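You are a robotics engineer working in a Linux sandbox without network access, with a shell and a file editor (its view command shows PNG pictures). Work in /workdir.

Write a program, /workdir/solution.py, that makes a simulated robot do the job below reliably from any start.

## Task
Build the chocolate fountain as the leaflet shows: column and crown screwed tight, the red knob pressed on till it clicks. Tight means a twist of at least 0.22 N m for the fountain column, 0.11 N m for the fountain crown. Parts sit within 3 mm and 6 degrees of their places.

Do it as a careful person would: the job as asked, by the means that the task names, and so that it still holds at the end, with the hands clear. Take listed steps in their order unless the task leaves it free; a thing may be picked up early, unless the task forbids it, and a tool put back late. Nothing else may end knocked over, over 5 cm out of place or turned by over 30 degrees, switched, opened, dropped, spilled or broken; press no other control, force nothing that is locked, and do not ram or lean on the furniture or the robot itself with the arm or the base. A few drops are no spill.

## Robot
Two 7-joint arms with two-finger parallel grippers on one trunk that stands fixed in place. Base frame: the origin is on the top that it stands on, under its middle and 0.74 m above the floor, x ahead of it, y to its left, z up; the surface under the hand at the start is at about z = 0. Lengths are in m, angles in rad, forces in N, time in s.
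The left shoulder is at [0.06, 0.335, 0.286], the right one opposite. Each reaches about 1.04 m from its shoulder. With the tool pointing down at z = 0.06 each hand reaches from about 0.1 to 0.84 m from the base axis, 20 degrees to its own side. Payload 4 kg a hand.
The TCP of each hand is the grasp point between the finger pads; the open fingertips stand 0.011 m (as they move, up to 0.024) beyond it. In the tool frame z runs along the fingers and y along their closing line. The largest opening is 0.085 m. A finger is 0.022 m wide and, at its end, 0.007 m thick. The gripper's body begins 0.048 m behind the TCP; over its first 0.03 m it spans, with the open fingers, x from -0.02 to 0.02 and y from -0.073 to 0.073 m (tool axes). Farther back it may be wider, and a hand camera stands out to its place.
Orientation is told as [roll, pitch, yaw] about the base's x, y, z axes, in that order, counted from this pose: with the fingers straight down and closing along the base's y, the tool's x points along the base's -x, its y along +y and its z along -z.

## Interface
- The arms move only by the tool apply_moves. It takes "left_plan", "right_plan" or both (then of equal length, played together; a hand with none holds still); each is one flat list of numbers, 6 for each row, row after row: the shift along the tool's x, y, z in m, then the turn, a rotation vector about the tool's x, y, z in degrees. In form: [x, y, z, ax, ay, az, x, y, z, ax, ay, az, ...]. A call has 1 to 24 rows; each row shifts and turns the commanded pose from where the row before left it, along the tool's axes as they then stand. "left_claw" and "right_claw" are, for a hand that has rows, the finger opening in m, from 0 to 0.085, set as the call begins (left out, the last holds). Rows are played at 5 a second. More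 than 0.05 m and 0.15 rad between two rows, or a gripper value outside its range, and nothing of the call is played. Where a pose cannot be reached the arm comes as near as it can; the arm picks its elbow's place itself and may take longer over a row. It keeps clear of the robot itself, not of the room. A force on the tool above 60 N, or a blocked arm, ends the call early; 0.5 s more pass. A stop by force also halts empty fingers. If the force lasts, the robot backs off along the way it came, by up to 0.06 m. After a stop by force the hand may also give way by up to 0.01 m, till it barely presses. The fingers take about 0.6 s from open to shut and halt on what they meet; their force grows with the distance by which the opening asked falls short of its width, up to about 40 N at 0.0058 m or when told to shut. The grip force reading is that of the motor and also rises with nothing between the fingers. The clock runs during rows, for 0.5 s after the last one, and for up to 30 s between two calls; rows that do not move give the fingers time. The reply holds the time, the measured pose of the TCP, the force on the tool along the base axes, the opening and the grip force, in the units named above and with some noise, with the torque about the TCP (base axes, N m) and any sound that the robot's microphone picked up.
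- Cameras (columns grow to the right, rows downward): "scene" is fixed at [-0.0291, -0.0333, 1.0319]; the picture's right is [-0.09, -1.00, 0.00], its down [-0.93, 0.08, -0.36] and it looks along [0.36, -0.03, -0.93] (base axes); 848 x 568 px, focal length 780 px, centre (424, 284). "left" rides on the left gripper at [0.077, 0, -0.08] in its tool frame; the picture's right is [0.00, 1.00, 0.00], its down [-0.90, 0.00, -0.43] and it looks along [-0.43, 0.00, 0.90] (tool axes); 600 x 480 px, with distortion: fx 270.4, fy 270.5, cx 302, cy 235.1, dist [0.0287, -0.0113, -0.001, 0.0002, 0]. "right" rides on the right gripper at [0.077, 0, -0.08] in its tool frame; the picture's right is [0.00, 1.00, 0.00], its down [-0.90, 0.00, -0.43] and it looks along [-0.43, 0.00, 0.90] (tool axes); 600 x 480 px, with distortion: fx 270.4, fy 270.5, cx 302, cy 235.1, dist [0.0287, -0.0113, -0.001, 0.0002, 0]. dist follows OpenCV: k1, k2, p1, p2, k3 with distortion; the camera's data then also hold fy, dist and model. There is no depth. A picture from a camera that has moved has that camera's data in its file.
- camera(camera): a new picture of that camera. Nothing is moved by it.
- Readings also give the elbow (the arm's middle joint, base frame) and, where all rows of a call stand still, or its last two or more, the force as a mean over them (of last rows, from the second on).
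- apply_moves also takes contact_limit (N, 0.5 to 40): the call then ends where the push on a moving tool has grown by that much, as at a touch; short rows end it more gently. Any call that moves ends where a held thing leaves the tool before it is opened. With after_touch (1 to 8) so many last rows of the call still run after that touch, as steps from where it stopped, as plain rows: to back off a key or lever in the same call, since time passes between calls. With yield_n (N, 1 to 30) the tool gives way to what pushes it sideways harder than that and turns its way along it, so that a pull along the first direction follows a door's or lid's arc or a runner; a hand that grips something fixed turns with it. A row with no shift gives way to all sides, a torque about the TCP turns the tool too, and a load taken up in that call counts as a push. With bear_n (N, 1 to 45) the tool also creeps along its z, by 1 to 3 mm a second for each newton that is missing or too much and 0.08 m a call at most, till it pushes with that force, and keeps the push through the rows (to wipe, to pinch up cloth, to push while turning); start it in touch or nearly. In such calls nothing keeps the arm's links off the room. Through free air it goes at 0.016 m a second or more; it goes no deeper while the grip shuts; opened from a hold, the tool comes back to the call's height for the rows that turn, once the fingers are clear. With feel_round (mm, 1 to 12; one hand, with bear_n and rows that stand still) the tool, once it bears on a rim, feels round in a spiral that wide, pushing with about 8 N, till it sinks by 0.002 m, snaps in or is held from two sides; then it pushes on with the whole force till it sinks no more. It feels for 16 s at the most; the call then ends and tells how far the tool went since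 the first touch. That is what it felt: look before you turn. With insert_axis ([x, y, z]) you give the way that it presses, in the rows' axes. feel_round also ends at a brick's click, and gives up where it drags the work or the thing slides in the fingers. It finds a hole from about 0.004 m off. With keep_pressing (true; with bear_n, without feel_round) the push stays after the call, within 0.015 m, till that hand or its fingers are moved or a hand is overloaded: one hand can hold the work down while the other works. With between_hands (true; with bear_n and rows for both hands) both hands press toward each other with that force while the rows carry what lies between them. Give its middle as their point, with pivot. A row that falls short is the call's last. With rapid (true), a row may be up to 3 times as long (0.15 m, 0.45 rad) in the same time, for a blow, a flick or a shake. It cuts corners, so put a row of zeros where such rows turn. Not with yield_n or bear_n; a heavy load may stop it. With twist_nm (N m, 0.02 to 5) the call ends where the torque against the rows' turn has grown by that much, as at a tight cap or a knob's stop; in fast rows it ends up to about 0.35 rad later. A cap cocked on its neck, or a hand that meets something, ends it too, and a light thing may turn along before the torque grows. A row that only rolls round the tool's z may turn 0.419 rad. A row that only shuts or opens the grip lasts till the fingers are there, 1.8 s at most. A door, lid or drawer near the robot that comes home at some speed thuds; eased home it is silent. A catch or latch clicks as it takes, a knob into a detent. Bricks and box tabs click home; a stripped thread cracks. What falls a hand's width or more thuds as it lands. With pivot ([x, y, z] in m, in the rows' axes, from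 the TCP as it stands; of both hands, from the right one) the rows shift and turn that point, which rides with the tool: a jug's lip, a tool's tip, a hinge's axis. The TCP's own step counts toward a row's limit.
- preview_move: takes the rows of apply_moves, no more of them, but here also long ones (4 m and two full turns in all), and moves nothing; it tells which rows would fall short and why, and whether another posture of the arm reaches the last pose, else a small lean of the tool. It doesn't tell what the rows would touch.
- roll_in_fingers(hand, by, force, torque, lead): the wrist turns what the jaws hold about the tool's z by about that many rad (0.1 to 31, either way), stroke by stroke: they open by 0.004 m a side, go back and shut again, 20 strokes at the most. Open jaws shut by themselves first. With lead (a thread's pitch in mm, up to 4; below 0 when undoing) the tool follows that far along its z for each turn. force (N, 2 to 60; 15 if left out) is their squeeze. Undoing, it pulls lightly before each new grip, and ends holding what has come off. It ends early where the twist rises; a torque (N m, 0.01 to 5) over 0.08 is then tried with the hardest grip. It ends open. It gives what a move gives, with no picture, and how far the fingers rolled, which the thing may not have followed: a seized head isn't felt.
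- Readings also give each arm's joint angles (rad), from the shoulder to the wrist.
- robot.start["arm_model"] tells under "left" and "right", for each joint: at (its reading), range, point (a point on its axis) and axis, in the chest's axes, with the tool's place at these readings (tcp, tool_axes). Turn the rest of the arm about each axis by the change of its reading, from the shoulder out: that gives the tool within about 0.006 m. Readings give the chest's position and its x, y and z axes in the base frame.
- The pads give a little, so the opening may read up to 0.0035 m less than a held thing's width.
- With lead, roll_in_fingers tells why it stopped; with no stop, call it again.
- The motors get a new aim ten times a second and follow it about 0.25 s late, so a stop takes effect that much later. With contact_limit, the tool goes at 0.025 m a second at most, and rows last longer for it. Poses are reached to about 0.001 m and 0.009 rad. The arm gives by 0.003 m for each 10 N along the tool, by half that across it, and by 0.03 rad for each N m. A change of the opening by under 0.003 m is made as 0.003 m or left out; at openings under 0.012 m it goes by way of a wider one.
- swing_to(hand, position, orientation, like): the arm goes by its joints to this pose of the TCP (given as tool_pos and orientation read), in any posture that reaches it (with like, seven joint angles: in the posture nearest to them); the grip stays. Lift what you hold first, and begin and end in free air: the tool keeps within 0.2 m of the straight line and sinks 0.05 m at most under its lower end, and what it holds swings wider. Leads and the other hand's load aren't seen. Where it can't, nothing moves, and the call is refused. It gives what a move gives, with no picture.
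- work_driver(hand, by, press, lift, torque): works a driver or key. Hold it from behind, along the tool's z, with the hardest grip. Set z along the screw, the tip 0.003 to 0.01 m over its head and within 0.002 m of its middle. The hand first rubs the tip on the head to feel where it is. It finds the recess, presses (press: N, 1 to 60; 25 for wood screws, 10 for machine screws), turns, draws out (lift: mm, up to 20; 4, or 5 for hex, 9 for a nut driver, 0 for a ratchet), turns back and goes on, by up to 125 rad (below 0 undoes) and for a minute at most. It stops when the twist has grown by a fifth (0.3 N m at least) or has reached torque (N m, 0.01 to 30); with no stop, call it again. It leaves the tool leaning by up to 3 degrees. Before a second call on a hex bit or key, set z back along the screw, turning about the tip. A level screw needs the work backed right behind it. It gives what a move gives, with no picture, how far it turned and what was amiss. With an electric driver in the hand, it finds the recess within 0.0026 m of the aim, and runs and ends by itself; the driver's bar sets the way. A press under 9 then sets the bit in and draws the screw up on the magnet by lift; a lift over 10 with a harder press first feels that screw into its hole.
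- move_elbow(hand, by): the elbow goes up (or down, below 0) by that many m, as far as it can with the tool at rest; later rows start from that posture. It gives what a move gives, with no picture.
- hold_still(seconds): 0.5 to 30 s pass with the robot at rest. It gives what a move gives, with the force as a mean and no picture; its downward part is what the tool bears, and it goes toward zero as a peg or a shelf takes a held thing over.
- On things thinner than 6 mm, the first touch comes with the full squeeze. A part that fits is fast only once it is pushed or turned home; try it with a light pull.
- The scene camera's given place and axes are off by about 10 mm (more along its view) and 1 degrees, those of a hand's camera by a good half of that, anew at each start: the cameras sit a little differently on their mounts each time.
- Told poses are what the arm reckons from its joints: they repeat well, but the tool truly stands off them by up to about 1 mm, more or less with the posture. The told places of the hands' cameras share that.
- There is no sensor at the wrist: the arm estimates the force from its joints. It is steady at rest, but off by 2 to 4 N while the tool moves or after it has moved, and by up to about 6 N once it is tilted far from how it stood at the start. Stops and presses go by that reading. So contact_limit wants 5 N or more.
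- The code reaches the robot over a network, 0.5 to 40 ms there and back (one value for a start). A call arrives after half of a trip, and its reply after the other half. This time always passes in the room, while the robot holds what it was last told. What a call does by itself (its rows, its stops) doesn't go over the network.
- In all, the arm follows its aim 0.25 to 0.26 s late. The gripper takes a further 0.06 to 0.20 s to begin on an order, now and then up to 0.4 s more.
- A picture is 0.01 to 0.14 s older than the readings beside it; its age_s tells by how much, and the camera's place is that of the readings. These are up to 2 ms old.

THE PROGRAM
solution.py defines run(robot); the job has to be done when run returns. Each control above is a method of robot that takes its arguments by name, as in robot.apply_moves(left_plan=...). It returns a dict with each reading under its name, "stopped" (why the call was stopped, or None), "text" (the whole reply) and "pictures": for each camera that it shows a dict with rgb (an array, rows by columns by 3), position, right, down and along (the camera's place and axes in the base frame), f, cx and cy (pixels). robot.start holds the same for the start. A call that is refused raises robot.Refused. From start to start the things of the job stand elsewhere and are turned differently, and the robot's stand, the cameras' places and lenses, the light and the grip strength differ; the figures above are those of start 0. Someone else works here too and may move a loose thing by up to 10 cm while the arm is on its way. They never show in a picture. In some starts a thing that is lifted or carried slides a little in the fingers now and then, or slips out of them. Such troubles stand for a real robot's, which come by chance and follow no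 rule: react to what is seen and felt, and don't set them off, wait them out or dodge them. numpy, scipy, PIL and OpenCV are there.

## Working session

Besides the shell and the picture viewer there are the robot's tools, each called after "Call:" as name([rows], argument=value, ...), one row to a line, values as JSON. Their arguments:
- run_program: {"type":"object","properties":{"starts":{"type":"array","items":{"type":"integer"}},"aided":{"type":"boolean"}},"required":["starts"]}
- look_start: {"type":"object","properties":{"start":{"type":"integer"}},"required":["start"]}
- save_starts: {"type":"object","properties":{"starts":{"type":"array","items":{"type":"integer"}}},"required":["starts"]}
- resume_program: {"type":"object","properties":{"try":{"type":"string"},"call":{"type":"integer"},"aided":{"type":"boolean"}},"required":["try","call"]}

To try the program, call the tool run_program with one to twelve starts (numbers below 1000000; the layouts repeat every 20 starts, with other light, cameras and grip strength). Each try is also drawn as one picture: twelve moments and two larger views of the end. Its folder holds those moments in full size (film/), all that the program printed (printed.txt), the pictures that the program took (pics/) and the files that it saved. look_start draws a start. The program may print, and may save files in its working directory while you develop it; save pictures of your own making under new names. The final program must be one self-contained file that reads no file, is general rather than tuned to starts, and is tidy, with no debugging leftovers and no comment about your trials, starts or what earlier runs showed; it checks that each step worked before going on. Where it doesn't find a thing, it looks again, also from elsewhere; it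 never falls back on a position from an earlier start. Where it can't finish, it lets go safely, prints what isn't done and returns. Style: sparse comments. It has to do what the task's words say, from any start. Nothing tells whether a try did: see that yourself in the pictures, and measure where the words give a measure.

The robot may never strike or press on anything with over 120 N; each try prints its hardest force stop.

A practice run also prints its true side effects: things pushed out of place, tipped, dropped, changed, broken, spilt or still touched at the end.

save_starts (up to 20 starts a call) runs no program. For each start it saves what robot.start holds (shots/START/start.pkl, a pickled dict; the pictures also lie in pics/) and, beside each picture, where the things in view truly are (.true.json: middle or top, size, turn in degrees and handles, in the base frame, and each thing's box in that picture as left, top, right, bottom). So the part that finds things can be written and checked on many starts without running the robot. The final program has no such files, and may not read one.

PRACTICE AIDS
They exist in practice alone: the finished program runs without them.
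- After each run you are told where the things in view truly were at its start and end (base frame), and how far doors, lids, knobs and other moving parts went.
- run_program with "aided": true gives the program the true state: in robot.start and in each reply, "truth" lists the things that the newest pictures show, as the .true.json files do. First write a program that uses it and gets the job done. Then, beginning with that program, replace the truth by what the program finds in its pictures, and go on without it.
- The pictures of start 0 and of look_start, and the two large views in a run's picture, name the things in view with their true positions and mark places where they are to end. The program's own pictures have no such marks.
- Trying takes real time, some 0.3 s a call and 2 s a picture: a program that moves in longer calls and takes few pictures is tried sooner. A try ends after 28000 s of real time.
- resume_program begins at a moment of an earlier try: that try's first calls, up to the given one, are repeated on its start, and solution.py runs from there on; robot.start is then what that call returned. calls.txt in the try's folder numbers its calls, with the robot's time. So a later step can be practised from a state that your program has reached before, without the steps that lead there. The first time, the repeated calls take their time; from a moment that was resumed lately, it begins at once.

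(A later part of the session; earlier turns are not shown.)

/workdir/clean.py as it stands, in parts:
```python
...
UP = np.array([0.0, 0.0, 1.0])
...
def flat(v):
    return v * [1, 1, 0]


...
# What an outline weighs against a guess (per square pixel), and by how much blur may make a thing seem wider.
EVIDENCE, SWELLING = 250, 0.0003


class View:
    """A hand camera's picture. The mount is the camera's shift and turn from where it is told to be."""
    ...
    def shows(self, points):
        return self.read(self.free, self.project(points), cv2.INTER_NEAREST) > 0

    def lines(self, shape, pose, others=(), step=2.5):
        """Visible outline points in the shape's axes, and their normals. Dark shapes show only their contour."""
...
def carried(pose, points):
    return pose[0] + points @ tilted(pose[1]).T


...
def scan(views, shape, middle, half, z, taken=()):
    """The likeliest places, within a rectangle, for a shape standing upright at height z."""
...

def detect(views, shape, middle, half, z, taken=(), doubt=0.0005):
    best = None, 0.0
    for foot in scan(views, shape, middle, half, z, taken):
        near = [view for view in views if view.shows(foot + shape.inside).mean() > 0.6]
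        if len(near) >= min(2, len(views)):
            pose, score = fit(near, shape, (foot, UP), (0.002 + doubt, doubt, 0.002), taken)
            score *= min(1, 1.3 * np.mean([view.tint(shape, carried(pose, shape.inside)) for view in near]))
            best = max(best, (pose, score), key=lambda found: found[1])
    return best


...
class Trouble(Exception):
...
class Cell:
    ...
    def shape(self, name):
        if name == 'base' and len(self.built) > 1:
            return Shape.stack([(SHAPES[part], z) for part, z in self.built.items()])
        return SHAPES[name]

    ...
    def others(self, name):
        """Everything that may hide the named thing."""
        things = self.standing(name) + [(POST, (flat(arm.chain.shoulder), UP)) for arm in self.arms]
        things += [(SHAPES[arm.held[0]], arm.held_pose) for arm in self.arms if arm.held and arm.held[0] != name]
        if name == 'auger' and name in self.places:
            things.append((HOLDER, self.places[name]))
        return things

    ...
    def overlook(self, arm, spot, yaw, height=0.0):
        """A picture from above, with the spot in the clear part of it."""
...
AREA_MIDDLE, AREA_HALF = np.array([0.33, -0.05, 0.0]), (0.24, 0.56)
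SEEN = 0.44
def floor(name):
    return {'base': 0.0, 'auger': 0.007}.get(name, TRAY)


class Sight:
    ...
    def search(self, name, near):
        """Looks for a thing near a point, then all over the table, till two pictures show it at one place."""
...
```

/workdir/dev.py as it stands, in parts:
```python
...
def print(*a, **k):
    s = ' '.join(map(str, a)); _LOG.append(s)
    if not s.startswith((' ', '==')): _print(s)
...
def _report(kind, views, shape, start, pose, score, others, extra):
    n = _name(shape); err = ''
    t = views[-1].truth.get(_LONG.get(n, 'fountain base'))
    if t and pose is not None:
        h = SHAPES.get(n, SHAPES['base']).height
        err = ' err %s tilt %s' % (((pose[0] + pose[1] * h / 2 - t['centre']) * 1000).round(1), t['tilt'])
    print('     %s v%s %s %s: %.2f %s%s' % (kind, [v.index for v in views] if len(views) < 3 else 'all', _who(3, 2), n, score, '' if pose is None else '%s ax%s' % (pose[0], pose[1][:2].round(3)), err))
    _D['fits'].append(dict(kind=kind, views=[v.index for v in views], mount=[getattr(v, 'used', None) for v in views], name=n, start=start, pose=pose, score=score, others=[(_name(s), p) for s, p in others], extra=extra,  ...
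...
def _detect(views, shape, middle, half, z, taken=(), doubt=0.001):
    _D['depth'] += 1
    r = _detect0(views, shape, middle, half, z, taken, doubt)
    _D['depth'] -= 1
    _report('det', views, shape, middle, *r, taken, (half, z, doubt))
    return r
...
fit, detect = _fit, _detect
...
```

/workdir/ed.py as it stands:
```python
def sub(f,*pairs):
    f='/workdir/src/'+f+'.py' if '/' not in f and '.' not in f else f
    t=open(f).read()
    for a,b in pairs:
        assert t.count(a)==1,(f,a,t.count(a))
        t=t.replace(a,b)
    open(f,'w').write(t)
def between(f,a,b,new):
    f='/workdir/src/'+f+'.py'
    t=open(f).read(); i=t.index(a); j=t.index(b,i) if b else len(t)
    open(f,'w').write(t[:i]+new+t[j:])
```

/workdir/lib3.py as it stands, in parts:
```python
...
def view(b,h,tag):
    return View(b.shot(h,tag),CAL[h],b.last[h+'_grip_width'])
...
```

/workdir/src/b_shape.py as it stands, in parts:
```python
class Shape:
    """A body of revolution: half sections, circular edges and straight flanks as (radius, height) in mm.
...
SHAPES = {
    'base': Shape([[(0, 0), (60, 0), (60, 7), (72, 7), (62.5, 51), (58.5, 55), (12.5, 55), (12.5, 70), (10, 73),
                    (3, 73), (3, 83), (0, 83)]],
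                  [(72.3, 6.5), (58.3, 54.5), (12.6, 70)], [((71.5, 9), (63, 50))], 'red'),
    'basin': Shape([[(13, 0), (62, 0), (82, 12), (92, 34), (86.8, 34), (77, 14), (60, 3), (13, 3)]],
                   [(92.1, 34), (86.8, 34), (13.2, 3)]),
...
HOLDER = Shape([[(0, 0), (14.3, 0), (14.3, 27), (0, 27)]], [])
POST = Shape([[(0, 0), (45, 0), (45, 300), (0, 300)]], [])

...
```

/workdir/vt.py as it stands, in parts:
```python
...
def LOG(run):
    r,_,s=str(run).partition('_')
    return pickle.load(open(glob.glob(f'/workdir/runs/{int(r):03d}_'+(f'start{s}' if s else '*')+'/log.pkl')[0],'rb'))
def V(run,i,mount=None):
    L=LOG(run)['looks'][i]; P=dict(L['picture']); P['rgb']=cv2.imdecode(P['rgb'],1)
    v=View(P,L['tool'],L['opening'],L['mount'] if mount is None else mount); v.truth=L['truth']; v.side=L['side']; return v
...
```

```bash
cd /workdir; cat src/f_sight.py src/g_job.py
```

```text
AREA_MIDDLE, AREA_HALF = np.array([0.33, -0.05, 0.0]), (0.24, 0.56)
SEEN = 0.44


def floor(name):
    return {'base': 0.0, 'auger': 0.007}.get(name, TRAY)


class Sight:
    """Keeps the cell's places up to date from the hand cameras."""

    def __init__(self, cell):
        self.cell = cell

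    def survey(self):
        """Finds all parts, and from them how each camera really sits on its hand."""
        cell = self.cell
        views = {arm: self.circle_base(arm) for arm in cell.arms}
        for name in ['base', *PARTS]:
            pose, score = detect(sum(views.values(), []), SHAPES[name], AREA_MIDDLE, AREA_HALF, floor(name),
                                 cell.others(name))
            if score > SEEN - 0.04:
                cell.places[name] = pose
        for arm in cell.arms:
            sightings = []
            for view in views[arm]:
                for name in self.in_view(view):
                    others = cell.others(name)
                    pose, score = fit([view], SHAPES[name], cell.places[name], (0.002, 0.001, 0.002), others)
                    if score > SEEN:
                        sightings.append((view, name, pose, others))
            if len(sightings) > 6:
                arm.mount = solve_mount(sightings, arm.mount)[0]
        for name in ['base', *PARTS]:
            if name not in cell.places:
                self.search(name, AREA_MIDDLE)
        edges = np.max([foot + SHAPES[name].radius for name, (foot, _) in cell.places.items()], 0)
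        cell.far, cell.left = max(cell.far, edges[0]), max(cell.left, edges[1] + 0.16)
        cell.fixtures.append((cell.places['auger'][0], 0.02, 0.036))

    def circle_base(self, arm):
        """Pictures of the base from all round, which give a first measure of the camera's mount."""
        side = np.sign(arm.chain.shoulder[1])
        for _ in range(3):
            views, sightings = [], []
            for yaw, aside, height in ((0, 0.2, 0.3), (60, 0, 0.24), (120, 0, 0.34), (180, 0.2, 0.3), (270, 0, 0.26)):
                view = self.cell.overlook(arm, AREA_MIDDLE + [0, side * aside, 0], side * yaw, height)
                if view:
                    views.append(view)
                    pose, score = detect([view], SHAPES['base'], AREA_MIDDLE, AREA_HALF, 0.0, doubt=0.007)
                    if score > SEEN - 0.05:
                        sightings.append((view, 'base', pose, ()))
            if len(sightings) >= 3:
                mount, misfit = solve_mount(sightings, arm.mount)
                if misfit < 1.2 and np.abs(mount).max() < 0.04:
                    arm.mount = mount
                    for view in views:
                        view.remount(mount)
                    return views
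        raise Trouble('the base was not found')

    def in_view(self, view):
        return [name for name, place in self.cell.places.items()
                if view.shows(carried(place, self.cell.shape(name).inside)).mean() > 0.8]

    def locate(self, view, name):
        """Measures a standing thing anew, also if it was moved a little way; tells whether it was seen."""
        cell = self.cell
        shape, others, place = cell.shape(name), cell.others(name), cell.places[name]
        upright = place[1][2] > 0.9998
        pose, score = fit([view], shape, place, (0.0015, 0.0004, 0.002) if upright else (0.002, 0.001, 0.02), others)
        if score < SEEN + 0.14:
            elsewhere, better = detect([view], shape, place[0], (0.13, 0.13), floor(name), others)
            if better > score + 0.12:
                pose, score = elsewhere, better
        if score > SEEN:
            cell.places[name] = pose
        return score > SEEN

    def check_on(self, view):
        """Raises if anything in this view stands somewhere else by now."""
        cell = self.cell
        before = dict(cell.places)
        for name in self.in_view(view):
            self.locate(view, name)
            if np.linalg.norm(cell.places[name][0] - before[name][0]) < 0.015:
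                cell.places[name] = before[name]
        for name in before:
            if cell.places[name] is not before[name]:
                raise Trouble(f'the {name} has been moved')

    def search(self, name, near):
        """Looks for a thing near a point, then all over the table, till two pictures show it at one place."""
        cell = self.cell
        carrier = [arm for arm in cell.arms if arm.held]
        for spot in [flat(near)] + [AREA_MIDDLE + [0, y, 0] for y in (0.28, -0.3, 0.0)]:
            arm, hits = (carrier or [cell.arms[int(spot[1] > 0)]])[0], []
            for yaw in np.array([90, 180, 270, 0]) * np.sign(arm.chain.shoulder[1]):
                view = cell.overlook(arm, hits[-1] if hits else spot, yaw, 0.3)
                pose, score = detect([view] if view else [], cell.shape(name), AREA_MIDDLE, AREA_HALF, floor(name),
                                     cell.others(name))
                if score > SEEN:
                    if any(np.linalg.norm(pose[0] - hit) < 0.008 for hit in hits):
                        cell.places[name] = pose
                        return
                    hits.append(pose[0])
        raise Trouble(f'the {name} was not found')

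    def in_hand(self, arm, view):
        """Measures how the held part lies in the fingers."""
        name = arm.held[0]
        pivot = float(-arm.held[1] @ arm.held[2])
        still, slid = (fit([view], SHAPES[name], arm.held_pose, spread, self.cell.others(name), pivot)
                       for spread in ((0.001, 0.002, 0.02), (0.003, 0.005, 0.08)))
        pose, score = slid if slid[1] > still[1] + 0.05 else still
        if score > SEEN:
            arm.hold(name, pose)

    def seat(self, view, name):
        """The point of the fountain's axis, at the table's height, that the named part has to be lined up with."""
        cell = self.cell
        axis, seen = flat(cell.places['base'][0]), False
        for mate in {'basin': ['base'], 'column': ['base'], 'knob': ['crown', 'auger']}.get(name, ['base', 'column']):
            shape = cell.shape(mate)
            pose, score = fit([view], shape, (axis + UP * cell.built[mate], UP), (0.0015, 0.0005, 0.002),
                              cell.others(mate), shape.height / 2)
            if score > SEEN - 0.07:
                axis, seen = flat(carried(pose, UP * shape.height)), True
        if not seen:
            raise Trouble('the fountain is not where it had been seen')
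        return axis

    def on_fountain(self, view, name, height):
        """The pose of a part that is on the fountain at about this height, or None."""
        cell, shape = self.cell, SHAPES[name]
        pose, score = fit([view], shape, (cell.places['base'][0] + UP * height, UP),
                          (0.0012, 0.003, 0.001 / shape.height), cell.others(name), shape.height / 2)
        return pose if score > SEEN else None
ATTEMPTS = 7


class Job:
    def __init__(self, robot):
        self.cell = Cell(robot)
        self.sight = Sight(self.cell)
        self.arm = self.cell.arms[0]
        self.taken_from = None
        self.brought = None
        self.steps = []
        for name in PARTS:
            self.steps.append((f'put on the {name}', self.put_on, name))
            if name in TORQUES:
                self.steps.append((f'screw the {name} tight', self.screw, name))
        self.steps.append(('press the knob home', self.press, 'knob'))

    def build(self):
        self.sight.survey()
        while self.steps:
            task, step, name = self.steps[0]
            for attempt in range(ATTEMPTS):
                self.cell.variety = 0.4 * max(0, attempt - 1)
                try:
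                    if attempt:
                        self.back_off()
                    step(name)
                    break
                except Trouble as trouble:
                    print(f'While trying to {task}: {trouble}.')
            else:
                raise Trouble(f'could not {task}')
            self.steps.pop(0)

    def withdraw(self):
        """Puts back what is still held, and takes the hands clear."""
        cell, arm = self.cell, self.arm
        self.back_off()
        if arm.held:
            name, (plan, foot) = arm.held[0], self.taken_from
            cell.travel(arm, plan)
            self.line_up(flat(foot) + UP * cell.ceiling)
            self.lower(flat(foot), foot[2] - 0.008)
            self.let_go(name)
        for arm in cell.arms:
            cell.park(arm)

    def back_off(self):
        arm = self.arm
        p, R = arm.pose
        if not arm.held and p[2] < self.cell.ceiling:
            arm.grip(0.085 if arm.opening > 0.03 else 0.03)
            arm.line(p - 0.04 * R[:, 2])
        self.cell.rise(arm)

    def pick_ways(self, arm, name, lean):
        foot, axis = self.cell.places[name]
        grip, hand, back = grasp(name, lean)
        for azimuth in range(0, 360, 15):
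            frame = tilted(axis) @ spin(azimuth)
            p, R = foot + frame @ grip, frame @ hand
            hover = p - back * R[:, 2]
            lifted = flat(p) + UP * (self.cell.ceiling + grip[2])
            yield Way(R, [flat(hover) + UP * max(hover[2], self.cell.headroom(arm, R)), hover, p, lifted],
                      abs(lean) / 60)

    def place_ways(self, name, foot, axis, hand):
        """Ways onto the fountain for a part that lies so in the axes of a hand turned so."""
        cell = self.cell
        base = flat(cell.places['base'][0])
        top = base + UP * cell.shape('base').height
        back = grasp(name, PARTS[name].leans[0])[2]
        for azimuth in range(0, 360, 15):
            R = spin(azimuth) @ tilted(hand @ axis).T @ hand
            over, seated = (base + UP * z - R @ foot for z in (cell.ceiling, PARTS[name].rest))
            ray = R[:, 2] - UP * max(0, 0.65 + R[2, 2])
            clear = seated - back * R[:, 2]
            yield Way(R, [aimed(top, R, ray, over[2]), over, seated, clear, flat(clear) + UP * (top[2] + 0.06)], 0)

    def choose_grasp(self, name):
        """The arm and the way of taking a part that also let it be put on."""
        cell, part = self.cell, PARTS[name]
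        on_axis = np.linalg.norm(flat(cell.places[name][0] - cell.places['base'][0])) < 0.02
        options = []
        for arm in cell.arms:
            for lean in part.leans:
                grip, hand, _ = grasp(name, lean)
                take = cell.plan(arm, self.pick_ways(arm, name, lean), part.opening, name, *['base'] * int(on_axis))
                put = take and cell.plan(arm, self.place_ways(name, -grip @ hand, UP @ hand, hand), part.opening,
                                         name, 'base')
                if put:
                    options.append((take.cost + put.cost + 0.1 * (arm is not self.arm), arm, lean, take))
        if not options:
            del cell.places[name]
            raise Trouble(f'there is no way to take the {name}')
        return min(options, key=lambda option: option[0])[1:]

    def pick(self, name):
        cell, part = self.cell, PARTS[name]
        arm, lean, plan = self.choose_grasp(name)
        self.arm, R = arm, plan.R
        cell.travel(arm, plan)
        self.sight.check_on(arm.look())
        foot, axis = cell.places[name]
        hover, aim = plan.points[1:3]
        grip, back, pivot = aim - foot, hover - aim, grasp(name, lean)[0][2]
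        arm.go(hover, R, claw=part.opening)
        for allowed in (0.015, 0.004):
            if not self.sight.locate(arm.look(), name):
                del cell.places[name]
                raise Trouble(f'the {name} is not where it had been seen')
            now = cell.places[name]
            shift = now[0] + grip + pivot * (now[1] - axis) - aim
            if np.linalg.norm(shift) > allowed:
                raise Trouble(f'the {name} has been moved')
            aim = aim + shift
            if np.linalg.norm(arm.pose[0] - aim) > 0.01:
                arm.settle(aim + back, R, slack=0.002)
                arm.go(aim, R, step=0.01, contact_limit=8)
        arm.settle(aim, R)
        arm.grip(0.0)
        if not part.width - 0.0035 < arm.opening < part.width + 0.004:
            raise Trouble(f'the fingers did not close on the {name}')
        arm.hold(name, cell.places.pop(name))
        arm.clicked, self.brought = False, None
        if now[0][2] < 0.02:
            self.taken_from = plan, now[0]
        arm.go(arm.pose[0] + UP * 0.035, R, step=0.01)
        cell.rise(arm)

    def put_on(self, name):
        cell, part = self.cell, PARTS[name]
        if not self.arm.held and name not in cell.places:
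            near = self.arm.pose[0]
            if self.brought == name and self.sits(self.come_over(name, cell.ceiling)[0], name):
                return
            if name not in cell.places:
                self.sight.search(name, near)
        if not self.arm.held:
            self.pick(name)
        arm = self.arm
        cell.travel(arm, cell.plan(arm, self.place_ways(name, *arm.held[1:], arm.pose[1]), part.opening, 'base'))
        self.brought, expected = name, cell.places['base'][0]
        view = arm.look()
        self.sight.in_hand(arm, view)
        if not self.sight.locate(view, 'base'):
            self.sight.search('base', expected)
            raise Trouble('the base was not where it had been seen')
        if np.linalg.norm(cell.places['base'][0] - expected) > 0.02:
            raise Trouble('the base has been moved')
        seat = self.sight.seat(view, name)
        self.line_up(seat + UP * cell.ceiling, 0.002 if part.sights else 0.0008)
        for height in part.sights:
            if height > cell.shape('base').height:
                arm.go(arm.pose[0] + seat + UP * height - arm.held_pose[0])
            else:
                self.lower(seat, height)
            view = arm.look()
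            self.sight.in_hand(arm, view)
            seat = self.sight.seat(view, name)
            self.line_up(seat + UP * arm.held_pose[0][2])
        self.insert(name, seat)
        self.let_go(name)
        if not self.sits(arm.look(), name):
            raise Trouble(f'the {name} does not sit right')

    def sits(self, view, name):
        """Tells whether a part rests on its seat, and notes what is seen of it."""
        cell, rest = self.cell, PARTS[name].rest
        pose = self.sight.on_fountain(view, name, rest)
        if pose and abs(pose[0][2] - rest) < 0.004 and pose[1][2] > np.cos(0.08):
            cell.built[name] = rest
        elif pose:
            cell.places[name] = pose
        return name in cell.built

    def line_up(self, foot, slack=0.0008):
        """Brings the held part upright with its foot to this point."""
        arm = self.arm
        arm.settle(foot, tilted(arm.held_pose[1]).T @ arm.pose[1], arm.held[1], slack)

    def lower(self, seat, height, step=0.004):
        """Lowers the held part along the axis; tells whether something bore it before this height."""
        arm = self.arm
        for _ in range(12):
            foot = arm.held_pose[0]
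            if foot[2] < height + 0.0015:
                return False
            goal = seat + UP * max(height, foot[2] - 22 * step)
            stopped = arm.line(arm.pose[0] + goal - foot, step=step, contact_limit=6)
            if stopped and arm.held_pose[0][2] > foot[2] - 0.001:
                break
        return True

    def insert(self, name, seat):
        """Lowers the held part till its seat bears it, trying to the sides where it catches on a rim."""
        arm, part = self.arm, PARTS[name]
        across = flat(arm.pose[1][:, 1])
        for tries, (x, y) in enumerate(((0, 0), (0, 0), (1, 0), (-1, 0), (0, 1), (0, -1), (2, 0), (-2, 0))):
            beside = seat + part.play * (x * unit(np.cross(across, UP)) + y * unit(across))
            if tries:
                self.line_up(beside + UP * (arm.held_pose[0][2] + 0.005))
            if not (self.lower(beside, part.rest + 0.007) or self.lower(beside, part.rest - 0.009, 0.002)):
                raise Trouble(f'nothing bore the {name}')
            # Deep in the column the auger is guided, and settles by its own weight.
            if name == 'auger' and arm.held_pose[0][2] < part.rest + 0.02:
                return
            view = arm.look()
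            self.sight.in_hand(arm, view)
            seat, foot = self.sight.seat(view, name), arm.held_pose[0]
            if foot[2] < part.rest + 0.002 and np.linalg.norm(flat(foot) - seat) < 0.004:
                return
        raise Trouble(f'the {name} did not go down to its seat')

    def let_go(self, name):
        arm, part = self.arm, PARTS[name]
        p, R = arm.pose
        arm.held = None
        arm.grip(part.opening)
        arm.go(p - grasp(name, part.leans[0])[2] * R[:, 2], R, step=0.015)

    def come_over(self, name, grip_height, wound=False):
        """Brings a hand straight above the fountain, and gives its view from there."""
        cell, opening = self.cell, PARTS[name].opening
        base = flat(cell.places['base'][0])
        top = cell.built.get(name, PARTS[name].rest) + SHAPES[name].height
        hover = base + UP * max(cell.ceiling + 0.025, top + 0.045)
        options = []
        for arm in cell.arms:
            ways = [Way(orient(yaw), [hover, base + UP * grip_height], 0) for yaw in range(0, 360, 15)]
            if wound:
                ways = [way for way in ways
                        if -2.6 < arm.chain.postures(hover[None], way.R)[0, 6] * arm.chain.signs[6] < -2.1]
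            plan = cell.plan(arm, ways, opening, 'base')
            if plan:
                options.append((plan.cost + (arm is not self.arm), arm, plan))
        if not options:
            raise Trouble(f'no hand reaches the {name}')
        _, arm, plan = min(options, key=lambda option: option[0])
        self.arm = arm
        cell.travel(arm, plan)
        if abs(arm.opening - opening) > 0.005:
            arm.grip(opening)
        view = arm.look()
        if not self.sight.locate(view, 'base'):
            self.sight.search('base', base)
            raise Trouble('the fountain was not where it had been seen')
        if np.linalg.norm(flat(cell.places['base'][0]) - base) > 0.015:
            raise Trouble('the fountain has been moved')
        return view, plan.R

    def top_of(self, view, name):
        pose = self.sight.on_fountain(view, name, self.cell.built[name])
        if pose is None:
            raise Trouble(f'the {name} was not seen on the fountain')
        return carried(pose, UP * SHAPES[name].height)

    def screw(self, name):
        cell, part = self.cell, PARTS[name]
        grip = grasp(name, 0)[0][2]
        view, R = self.come_over(name, cell.built[name] + grip, wound=True)
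        arm, axis = self.arm, flat(self.top_of(view, name))
        hover = axis + UP * arm.pose[0][2]
        arm.settle(hover, R, slack=0.002)
        arm.go(axis + UP * (cell.built[name] + grip), R, step=0.01, contact_limit=8)
        wound, reply = arm.joints[6], {'stopped': None}
        for stroke in range(4):
            if stroke:
                back = np.degrees(abs(arm.joints[6] - wound))
                arm.play(np.tile([0, 0, 0, 0, 0, -back / 16], (16, 1)), part.opening)
            arm.settle(axis + UP * (cell.built[name] + grip), R)
            reply = arm.call('roll_in_fingers', hand=arm.side, by=4.0, force=25, torque=TORQUES[name],
                             lead=THREAD_PITCH * 1000)
            sunk = reply['fingers rolled'] * THREAD_PITCH / (2 * np.pi)
            cell.built[name] = max(cell.built[name] - sunk, part.rest - THREAD_LENGTH)
            if reply['stopped']:
                break
        tight = reply['stopped'] and any(self.twist_borne(name) >= PROOF_TWIST for _ in range(4))
        arm.grip(part.opening)
        arm.go(hover)
        height = self.top_of(arm.look(), name)[2] - SHAPES[name].height
        if not tight or height > part.rest - THREAD_LENGTH + 0.0025:
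            cell.built[name] = np.clip(height, part.rest - THREAD_LENGTH, part.rest)
            raise Trouble(f'the {name} is not tight yet')
        cell.built[name] = part.rest - THREAD_LENGTH

    def twist_borne(self, name):
        """Turns a part on by small steps. The reading drifts with motion, so the twist is its fall on release."""
        arm = self.arm
        arm.grip(0.0)
        slack = loaded = arm.read('ft_torque')[2]
        for _ in range(10):
            arm.play([[0, 0, 0, 0, 0, 0.6]] + [[0] * 6] * 3)
            loaded = arm.read('ft_torque')[2]
            if loaded - slack > PROOF_TWIST + 0.04:
                break
        arm.grip(PARTS[name].width + 0.008)
        return loaded - arm.read('ft_torque')[2]

    def press(self, name):
        view, R = self.come_over(name, self.cell.shape('base').height + 0.02)
        arm, top = self.arm, self.top_of(view, name)
        clicked, arm.clicked = any(hand.clicked for hand in self.cell.arms), False
        arm.grip(0.0)
        touch = top + UP * finger_reach(0.0)
        arm.settle(touch + UP * 0.006, R)
        if not arm.line(touch - UP * 0.009, step=0.002, contact_limit=6):
            raise Trouble(f'the fingers did not meet the {name}')
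        for force in (20, 32, 45):
            arm.play(np.zeros((8, 6)), bear_n=force)
            if clicked or arm.clicked:
                break
        arm.line(arm.pose[0] + UP * 0.04)
        if not (clicked or arm.clicked):
            raise Trouble(f'the {name} did not click')


def run(robot):
    job = Job(robot)
    try:
        job.build()
        print('The fountain is built.')
    except Trouble as trouble:
        print(f'Stopped: {trouble}. Not done: {", ".join(task for task, _, _ in job.steps)}.')
    try:
        job.withdraw()
    except Trouble as trouble:
        print(f'The hands are not clear: {trouble}.')
```

```bash
cd /workdir; cat dev.py summ.py vt.py t12.py a1.py lint.py
```

```text
import pickle, sys, time, traceback
_LOG = []
_print = print
def print(*a, **k):
    s = ' '.join(map(str, a)); _LOG.append(s)
    if not s.startswith((' ', '==')): _print(s)
np.set_printoptions(precision=4, suppress=True, linewidth=220)
_LONG = {'base':'fountain base','basin':'fountain basin','column':'fountain column','auger':'fountain auger','large tier':'large fountain tier','middle tier':'middle fountain tier','small tier':'small fountain tier','crown':'fountain crown','knob':'auger knob'}
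_D = dict(n=0, looks=[], fits=[], truth={}, depth=0, t0=time.process_time(), job=None)
def _who(k=2, n=3):
    f = sys._getframe(k); out = []
    while f and len(out) < n:
        if f.f_code.co_name not in ('call', 'play', 'line', '<lambda>', '<listcomp>', '<genexpr>', '<dictcomp>', '_wrapped', '_fit', '_detect', 'build', '_look'): out.append(f.f_code.co_name)
        f = f.f_back
    return '<'.join(out)
class _Robot:
    def __init__(s, r): s.r, s.start, s.Refused = r, r.start, r.Refused
    def __getattr__(s, name):
        def _wrapped(**k):
            try: r = getattr(s.r, name)(**k)
            except s.r.Refused as e:
                print('REFUSED', name, e, k if name != 'apply_moves' else ''); raise
            _D['n'] += 1
            if name == 'camera':
                _D['truth'] = {t['name']: t for t in r.get('truth', [])}; _D['pic'] = r['pictures'][k['camera']]
            elif name != 'hold_still':
                h = k.get('hand') or ('left' if 'left_plan' in k else 'right')
                extra = [l[:110] for l in r['text'].split('\n') if not l.startswith(('time:', 'left_', 'right_', 'chest', 'left joints', 'right joints'))]
                dq = ' dq %.2f' % np.abs(np.array(r[h + '_joint angles']) - k['like']).max() if 'like' in k else ''
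                print('  #%d %.0fs %s %s p%s o%s F%s w%.4f q%s%s %s' % (_D['n'], r['time'], h[0], _who(), np.array(r[h + '_tool_pos']), np.degrees(r[h + '_orientation']).round(1), r[h + '_wrist_force'], r[h + '_grip_width'], np.round(r[h + '_joint angles'], 1), dq, ('>> ' + str(extra)) if extra else ''))
            return r
        return _wrapped
_look0, _fit0, _detect0, _mount0, _run0 = Arm.look, fit, detect, solve_mount, run
def _look(self):
    v = _look0(self); v.index = len(_D['looks']); v.truth = _D['truth']
    P = dict(_D['pic']); P['rgb'] = cv2.imencode('.png', np.asarray(P['rgb']))[1]
    _D['looks'].append(dict(side=self.side, picture=P, tool=v.tool, opening=v.opening, mount=self.mount.copy(), truth=_D['truth'], call=_D['n'], who=_who()))
    return v
Arm.look = _look
def _name(shape): return next((n for n, s in SHAPES.items() if s is shape), 'stack%d' % len(getattr(shape, 'sections')))
def _report(kind, views, shape, start, pose, score, others, extra):
    n = _name(shape); err = ''
    t = views[-1].truth.get(_LONG.get(n, 'fountain base'))
    if t and pose is not None:
        h = SHAPES.get(n, SHAPES['base']).height
        err = ' err %s tilt %s' % (((pose[0] + pose[1] * h / 2 - t['centre']) * 1000).round(1), t['tilt'])
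    print('     %s v%s %s %s: %.2f %s%s' % (kind, [v.index for v in views] if len(views) < 3 else 'all', _who(3, 2), n, score, '' if pose is None else '%s ax%s' % (pose[0], pose[1][:2].round(3)), err))
    _D['fits'].append(dict(kind=kind, views=[v.index for v in views], mount=[getattr(v, 'used', None) for v in views], name=n, start=start, pose=pose, score=score, others=[(_name(s), p) for s, p in others], extra=extra, who=_who(3, 2), built=dict(_D['job'].cell.built)))
def _fit(views, shape, pose, spread, others=(), pivot=0.0):
    r = _fit0(views, shape, pose, spread, others, pivot)
    if not _D['depth'] and 'survey' not in _who(2, 1): _report('fit', views, shape, pose, *r, others, (spread, pivot))
    return r
def _detect(views, shape, middle, half, z, taken=(), doubt=0.001):
    _D['depth'] += 1
    r = _detect0(views, shape, middle, half, z, taken, doubt)
    _D['depth'] -= 1
    _report('det', views, shape, middle, *r, taken, (half, z, doubt))
    return r
def solve_mount(sightings, mount):
    r = _mount0(sightings, mount); print('     mount', len(sightings), (r[0][:3] * 1000).round(1), np.degrees(r[0][3:]).round(2), 'misfit %.2f' % r[1]); return r
_remount0 = View.remount
def _remount(self, mount): self.used = mount; _remount0(self, mount)
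View.remount = _remount
fit, detect = _fit, _detect
_init0 = Job.__init__
def _init(self, robot): _init0(self, robot); _D['job'] = self
Job.__init__ = _init
for _m in ('put_on', 'screw', 'press'):
    def _mk(f, m):
        def _wrapped(self, name):
            print('==', m, name, 'cpu %.0f' % (time.process_time() - _D['t0']))
            c = self.cell
            _D.setdefault('states', {})[_D['n']] = dict(step=(m, name), places=dict(c.places), built=dict(c.built), far=c.far, left=c.left, fixtures=c.fixtures, mounts=[a.mount for a in c.arms], held=[a.held for a in c.arms], parked=[a.parked for a in c.arms], arm=c.arms.index(self.arm), steps=len(self.steps))
            return f(self, name)
        return _wrapped
    setattr(Job, _m, _mk(getattr(Job, _m), _m))
def _yaws(arm):
    if 'truth' not in arm.robot.start: return ''
    t = {x['name']: x for x in arm.robot.r.camera(camera=arm.side)['truth']}; _D['n'] += 1
    return '[%s]' % ' '.join('%.0f' % t[n]['yaw'] for n in ('fountain base', 'fountain column', 'fountain crown') if n in t and t[n]['centre'][2] > 0.03)
_twist0, _come0 = Job.twist_borne, Job.come_over
def _twist(self, name):
    a = _yaws(self.arm); r = _twist0(self, name); print('     TWIST', name, a, '%.2f' % r, _yaws(self.arm)); return r
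def _come(self, name, *a, **k):
    r = _come0(self, name, *a, **k); print('     TWIST over', name, _yaws(self.arm)); return r
Job.twist_borne, Job.come_over = _twist, _come
def run(robot):
    try: _run0(_Robot(robot))
    except Exception: print(traceback.format_exc())
    finally:
        pickle.dump({k: _D.get(k) for k in ('looks', 'fits', 'states')}, open('log.pkl', 'wb'))
        print('calls', _D['n'], 'looks', len(_D['looks']), 'cpu %.0f' % (time.process_time() - _D['t0']))

        open('log.txt', 'w').write('\n'.join(_LOG))
import sys,glob,re
for d in sorted(glob.glob('/workdir/runs/%03d_*'%int(sys.argv[1])),key=lambda d:int(d.split('start')[-1])):
    T=open(d+'/log.txt').read().split('\n'); print('##',d.split('/')[-1],[l for l in T if l.startswith(('calls','The fountain','Stopped','The hands'))])
    roll=0;out=[]
    for i,l in enumerate(T):
        m=re.search(r'fingers rolled: ([-\d.]+)',l)
        if m:
            roll+=float(m[1])
            if 'stopped' in l: out.append('%.1f'%roll); roll=0
        if 'While' in l or 'REFUSED' in l or 'Traceback' in l or 'Error' in l: print('   ',i,l[:150])
        if 'left the tool' in l: print('   ',i,l[:60])
        if 'heard' in l: out.append(re.search(r'heard[^\']*',l)[0]+'@'+l.split()[3].split('<')[0]+re.search(r'F\[[^,]*,[^,]*,([^\]]*)',l)[1])
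        if 'TWIST' in l: out.append(re.sub(r'TWIST|column|crown|over|knob','',l).strip())
        if 'search<' in l and 'det' in l: out.append('S')
    low=sorted((float(m[1]),l.split()[1],l.split()[2],l.split(':')[0].split()[-1]) for l in T for m in [re.search(r'^     fit .*?: ([-\d.]+)',l)] if m)[:4]
    print('   ',' '.join(out),'| inserts',sum('in_hand<insert' in l for l in T)//2,*(['| low',low] if len(sys.argv)>2 else []))
import pickle,functools,time,sys,glob
from copy import copy
exec('\n'.join(open(f'/workdir/src/{f}.py').read() for f in ('a_head','b_shape','c_vision')))
np.set_printoptions(precision=4,suppress=True,linewidth=200)
LONG={'base':'fountain base','basin':'fountain basin','column':'fountain column','auger':'fountain auger','large tier':'large fountain tier','middle tier':'middle fountain tier','small tier':'small fountain tier','crown':'fountain crown','knob':'auger knob'}
@functools.lru_cache(3)
def LOG(run):
    r,_,s=str(run).partition('_')
    return pickle.load(open(glob.glob(f'/workdir/runs/{int(r):03d}_'+(f'start{s}' if s else '*')+'/log.pkl')[0],'rb'))
def V(run,i,mount=None):
    L=LOG(run)['looks'][i]; P=dict(L['picture']); P['rgb']=cv2.imdecode(P['rgb'],1)
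    v=View(P,L['tool'],L['opening'],L['mount'] if mount is None else mount); v.truth=L['truth']; v.side=L['side']; return v
def shape_of(name,built):
    return Shape.stack([(SHAPES[p],z) for p,z in built.items()]) if name.startswith('stack') else SHAPES[name]
def crop(v,pts,size=420,pad=1.15):
    u=v.project(pts); lo,hi=u.min(0),u.max(0); m=(lo+hi)/2; half=min(max(hi-lo)/2*pad+4,300); s=size/(2*half)
    M=np.array([[s,0,size/2-s*m[0]],[0,s,size/2-s*m[1]]])
    return cv2.warpAffine((255*(v.image[...,::-1]/255.)**0.75).astype('u1'),M,(size,size),flags=cv2.INTER_CUBIC),M
def overlay(v,shape,pose,size=420,text=None,others=(),draw=True):
    im,M=crop(v,carried(pose,np.vstack([circle(r,z,16) for r,z in np.vstack(shape.sections)])),size)
    if draw:
        p,_=v.lines(shape,pose,others)
        if len(p):
            for q in v.project(carried(pose,p)): cv2.circle(im,tuple(np.rint(M@[*q,1]).astype(int)),1,(0,255,0),-1)
    if text: cv2.putText(im,text,(4,14),0,0.45,(0,255,255),1)
    return im
def grid(ims,cols,out='v/a.png'):
    ims=list(ims)
    while len(ims)%cols: ims.append(np.zeros_like(ims[0]))
    cv2.imwrite(out,np.vstack([np.hstack(ims[i:i+cols]) for i in range(0,len(ims),cols)]))
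from vt import *
run=sys.argv[1]; name=sys.argv[2]
L=LOG(run)
f=[f for f in L['fits'] if f['kind']=='det' and len(f['views'])>2 and f['name']==name][0]
views=[V(run,i,m) for i,m in zip(f['views'],f['mount'])]
oth=[(SHAPES.get(m,POST if abs(p[0][0]-.06)<.01 else HOLDER),p) for m,p in f['others']]; sh=SHAPES[name]; half,z,doubt=f['extra']; ims=[]
for foot in scan(views,sh,f['start'],half,z,oth):
    near=[v for v in views if v.shows(foot+sh.inside).mean()>0.6]
    pose,score=fit(near,sh,(foot,UP),(0.0025,0.0005,0.002),oth)
    print(foot,[views.index(v) for v in near],'%.2f'%score,[len(v.lines(sh,pose,oth)[0]) for v in near],[round(float(v.tint(sh,carried(pose,sh.inside))),2) for v in near],[round(fit([v],sh,pose,(.002,.001,.002),oth)[1],2) for v in near])
    ims+= [overlay(v,sh,pose,240,'%d'%views.index(v),oth) for v in near[:3]]
grid(ims[:6],6)
from vt import *
import sys
run=sys.argv[1]; ims=[]
for i in map(int,sys.argv[2:]):
    v=V(run,i); im=cv2.resize(v.image[...,::-1].astype('u1'),(600,480)); cv2.putText(im,str(i),(4,16),0,0.6,(0,255,255),2); ims.append(im)
grid(ims,3)
import ast,builtins,sys
src=open('clean.py').read(); tree=ast.parse(src)
import symtable
def walk(t,top):
    for s in t.get_symbols():
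        if s.is_global() and s.is_referenced() and s.get_name() not in top and not hasattr(builtins,s.get_name()): print('undefined',s.get_name(),'in',t.get_name())
        if t.get_type()=='function' and s.is_local() and s.is_assigned() and not s.is_referenced() and s.get_name()!='_' and not any(s.get_name() in [x.get_name() for x in c.get_symbols()] for c in t.get_children()): print('unused',s.get_name(),'in',t.get_name())
    for c in t.get_children(): walk(c,top)
T=symtable.symtable(src,'clean.py','exec'); top={s.get_name() for s in T.get_symbols() if s.is_assigned() or s.is_imported() or s.is_namespace()}
walk(T,top)
import re
for n in sorted(top|{f.name for f in ast.walk(tree) if isinstance(f,ast.FunctionDef)}):
    if len(re.findall(r'\b'+n+r'\b',src))<2 and n not in('run','__init__'): print('never used',n)
for i,l in enumerate(src.split('\n')):
    if len(l)>120: print('long',i+1,len(l),l[:60])
```

```bash
cd /workdir; cp -r src src_032; cat > /tmp/e.py <<'E'
from ed import *
sub('b_shape',("POST = Shape([[(0, 0), (45, 0), (45, 300), (0, 300)]], [])","POST = Shape([[(0, 0), (70, 0), (70, 300), (0, 300)]], [])"))
sub('c_vision',("""EVIDENCE, SWELLING = 250, 0.0003
""","""EVIDENCE, SWELLING = 250, 0.0003
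# The doubt sideways, in height and in tilt about a thing that stands level, and about one that has fallen.
LEVEL, FALLEN = (0.0025, 0.0005, 0.002), (0.004, 0.005, 0.06)
"""))
between('c_vision','def detect(','def solve_mount','''def detect(views, shape, middle, half, z, taken=(), spread=LEVEL):
    """The best pose within a rectangle. Its score counts the outline, the colour and how much of it is in sight."""
    best = None, 0.0
    for foot in scan(views, shape, middle, half, z, taken):
        near = [view for view in views if view.shows(foot + shape.inside).mean() > 0.6]
        if len(near) >= min(2, len(views)):
            pose, score = fit(near, shape, (foot, UP), spread, taken)
            tint = np.mean([view.tint(shape, carried(pose, shape.inside)) for view in near])
            seen, whole = (sum(len(view.lines(shape, pose, others)[0]) for view in near) for others in (taken, ()))
            score *= min(1, 1.3 * tint) * min(1, 1.5 * seen / (whole + 1))
            best = max(best, (pose, score), key=lambda found: found[1])
    return best


''')
sub('f_sight',("0.0, doubt=0.007)","0.0, (), (0.009, 0.007, 0.002))"),
 ("slid[1] > still[1] + 0.05","slid[1] > still[1] + 0.1"))
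between('f_sight','    def search(','    def in_hand','''    def search(self, name, near):
        """Looks for a thing near a point, then all over the table, till pictures from two sides agree on it."""
        cell = self.cell
        carrier = [arm for arm in cell.arms if arm.held]
        for spot in [flat(near)] + [AREA_MIDDLE + [0, y, 0] for y in (0.28, -0.3, 0.0)]:
            arm, views, aim = (carrier or [cell.arms[int(spot[1] > 0)]])[0], [], spot
            for yaw in np.array([90, 180, 270, 0]) * np.sign(arm.chain.shoulder[1]):
                views += filter(None, [cell.overlook(arm, aim, yaw, 0.3)])
                level, fallen = (detect(views, cell.shape(name), AREA_MIDDLE, AREA_HALF, floor(name),
                                        cell.others(name), spread) for spread in (LEVEL, FALLEN))
                pose, score = fallen if fallen[1] > level[1] + 0.06 else level
                if score > SEEN and len(views) > 1:
                    cell.places[name] = pose
                    return
                aim = pose[0] if score > SEEN else spot
        raise Trouble(f'the {name} was not found')

''')
sub('/workdir/dev.py',("def _detect(views, shape, middle, half, z, taken=(), doubt=0.001):","def _detect(views, shape, middle, half, z, taken=(), doubt=LEVEL):"),
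 ("    _report('det', views, shape, middle, *r, taken, (half, z, doubt))","    if views: _report('det', views, shape, middle, *r, taken, (half, z, doubt))"))
E
python3 /tmp/e.py 2>&1 || PYTHONPATH=/workdir python3 /tmp/e.py
cat > t14.py <<'E'
from vt import *
run=sys.argv[1]
L=LOG(run)
for f in L['fits']:
    if f['kind']=='det' and len(f['views'])>2 and f['name'] in sys.argv[2:]:
        views=[V(run,i,m) for i,m in zip(f['views'],f['mount'])]
        oth=[(SHAPES.get(m,POST if abs(p[0][0]-.06)<.01 else HOLDER),p) for m,p in f['others']]; half,z,_=f['extra']
        print(f['name'],f['pose'][0],'%.2f'%f['score'],'->',detect(views,SHAPES[f['name']],f['start'],half,z,oth))
E
python3 t14.py 32_27 auger knob column crown; grep -n "search" runs/032_start8/log.txt | cut -c1-200
```

```text
column [0.4049 0.1601 0.0043] 0.59 -> ((array([0.4049, 0.1601, 0.0042]), array([ 0.0006, -0.0004,  1.    ])), 0.5873379174835975)
auger [ 0.0822 -0.3594  0.0068] 0.81 -> ((array([0.2952, 0.1599, 0.0069]), array([ 0.0001, -0.0003,  1.    ])), 0.5023249274031036)
crown [0.2226 0.3497 0.0032] 0.61 -> ((array([0.2226, 0.3493, 0.0036]), array([-0.    ,  0.0001,  1.    ])), 0.6065086367585526)
knob [0.2225 0.2498 0.0025] 0.66 -> ((array([0.2226, 0.2494, 0.0033]), array([ 0.    , -0.0001,  1.    ])), 0.6312634218916292)
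180:     det v[34] search<put_on large tier: 0.80 [0.4067 0.0778 0.0056] ax[ 0. -0.] err [ 1.7  1.8 -5.4] tilt 0
182:     det v[35] search<put_on large tier: 0.81 [0.4053 0.0759 0.0057] ax[-0. -0.] err [ 0.3 -0.1 -5.3] tilt 0
```

```bash
cd /workdir; cat > t15.py <<'E'
from vt import *
run='32_8'
L=LOG(run)
fs=[f for f in L['fits'] if f['kind']=='det' and 'search' in f['who']]
views=[V(run,f['views'][0],f['mount'][0]) for f in fs]; f=fs[-1]
oth=[(SHAPES.get(m,POST if abs(p[0][0]-.06)<.01 else HOLDER),p) for m,p in f['others']]; half,z,_=f['extra']
print(views[0].truth['large fountain tier'])
for vs in (views[:1],views):
  for s in (LEVEL,FALLEN):
    t=time.time(); print(detect(vs,SHAPES[f['name']],f['start'],half,z,oth,s),time.time()-t)
E
python3 t15.py; grep -n "no clear way" -B6 runs/032_start8/log.txt | cut -c1-260; cat tp.py
```

```text
{'name': 'large fountain tier', 'centre': [0.405, 0.076, 0.027], 'size': [0.134, 0.134, 0.032], 'yaw': -103.0, 'tilt': 0, 'foot_top_z': [0.011, 0.043]}
((array([0.4067, 0.0782, 0.0044]), array([ 0.0001, -0.0003,  1.    ])), 0.7938037696357332) 0.4879300594329834
((array([0.4065, 0.0757, 0.011 ]), array([ 0.0038, -0.0018,  1.    ])), 0.8444087857472381) 0.4532911777496338
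((array([0.4057, 0.0765, 0.0052]), array([-0.    , -0.0002,  1.    ])), 0.6501988410495437) 0.988184928894043
((array([0.4066, 0.0759, 0.0105]), array([-0.0003, -0.0007,  1.    ])), 0.8373712205662073) 1.539299726486206
191-     fit v[38] locate<pick large tier: 0.44 [0.4069 0.0746 0.0069] ax[-0.002  0.001] err [ 1.8 -1.4 -4.1] tilt 0
192-     det v[38] locate<pick large tier: 0.41 [0.4079 0.0773 0.0036] ax[-0. -0.] err [ 2.9  1.3 -7.4] tilt 0
193-  #184 385s r go<settle<pick p[0.3985 0.0775 0.0472] o[  0.3  65.  165.4] F[0.2, 0.3, 1.3] w0.0853 q[ 1.1  1.2 -0.5  1.7  1.6  1.6 -2.8] 
194-  #185 387s r grip<pick<put_on p[0.399  0.0781 0.0493] o[  0.   65.3 165.1] F[1.0, 1.6, 3.3] w0.0527 q[ 1.1  1.2 -0.5  1.7  1.6  1.6 -2.8] 
195-  #186 388s r go<pick<put_on p[0.3985 0.0767 0.0826] o[ -0.1  65.1 165. ] F[1.5, -0.3, -1.7] w0.0527 q[ 1.1  1.1 -0.5  1.7  1.5  1.6 -2.8] 
196-  #187 390s r go<rise<pick p[0.3991 0.0763 0.315 ] o[  0.   65.1 165. ] F[0.6, -0.4, 0.4] w0.0527 q[ 1.1  0.7 -0.6  1.6  1.4  1.7 -2.3] 
197:While trying to put on the large tier: the right arm has no clear way.
198-== put_on large tier cpu 43
199:While trying to put on the large tier: the right arm has no clear way.
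import pickle,time,sys,types
exec(open('clean.py').read())
np.set_printoptions(precision=3,suppress=True,linewidth=200)
TRUTH=pickle.load(open('truth.pkl','rb'))
LONG={'base':'fountain base','basin':'fountain basin','column':'fountain column','auger':'fountain auger','large tier':'large fountain tier','middle tier':'middle fountain tier','small tier':'small fountain tier','crown':'fountain crown','knob':'auger knob'}
def setup(s):
    job=Job(types.SimpleNamespace(start=pickle.load(open(f'shots/{s}/start.pkl','rb')))); cell=job.cell
    for n,l in LONG.items():
        if l in TRUTH[s]: xy=TRUTH[s][l]['centre'][:2]
        else:
            ref='fountain basin' if 'tier' not in n else 'middle fountain tier'
            xy=np.array(TRUTH[s][ref]['centre'][:2])+TRUTH[0][l]['centre'][:2]-np.array(TRUTH[0][ref]['centre'][:2])
        cell.places[n]=np.r_[xy,floor(n)],UP
    edges=np.max([foot + SHAPES[name].radius for name, (foot, _) in cell.places.items()], 0)
    cell.far, cell.left = max(cell.far, edges[0]), max(cell.left, edges[1] + 0.16)
    cell.fixtures.append((cell.places['auger'][0], 0.02, 0.036))
    for a in cell.arms: a.readings[a.side+'_joint angles']=cell.rests[a]
    return job
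def er(cell,arm,plan,n,spare):
    dense=np.vstack([np.linspace(a,b,6) for a,b in zip(plan.points,plan.points[1:])])
    sw=min((0,-.3,.3,-.6,.6),key=lambda s:np.abs(arm.chain.postures(dense[:1],plan.R,s)-plan.posture).max())
    q=arm.chain.postures(dense,plan.R,sw)
    assert np.abs(arm.chain.forward(q)[1]-dense).max()<0.025
    return 'e%.2f r%.0f%s'%(arm.chain.ease(q),1000*cell.room(*arm.chain.body(q,PARTS[n].opening),cell.obstacles(arm,(spare,))).min(),' S%.1f'%sw if sw else '')
if __name__=='__main__':
  for s in range(20):
    job=setup(s); cell=job.cell; out=[]; t=time.time()
    for n in PARTS:
        try:
            arm,lean,take=job.choose_grasp(n); grip,hand,_=grasp(n,lean); job.arm=arm
            put=cell.plan(arm,job.place_ways(n,-grip@hand,UP@hand,hand),PARTS[n].opening,'base')
            yaw=lambda R:np.degrees(Rot.from_matrix(R@DOWN).as_euler('xyz')[2])
            out.append(f'{n[:3]} {arm.side[0]}{lean:.0f} {yaw(take.R):.0f}>{yaw(put.R):.0f} {er(cell,arm,take,n,n)}'+(' / '+er(cell,arm,put,n,'base') if 'tier' in n else ''))
        except Trouble as e: out.append(n+' NONE')
        del cell.places[n]; cell.built[n]=PARTS[n].rest
    print(s,' | '.join(out),'%.1f'%(time.time()-t))
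  print(cell.rests.values())
```

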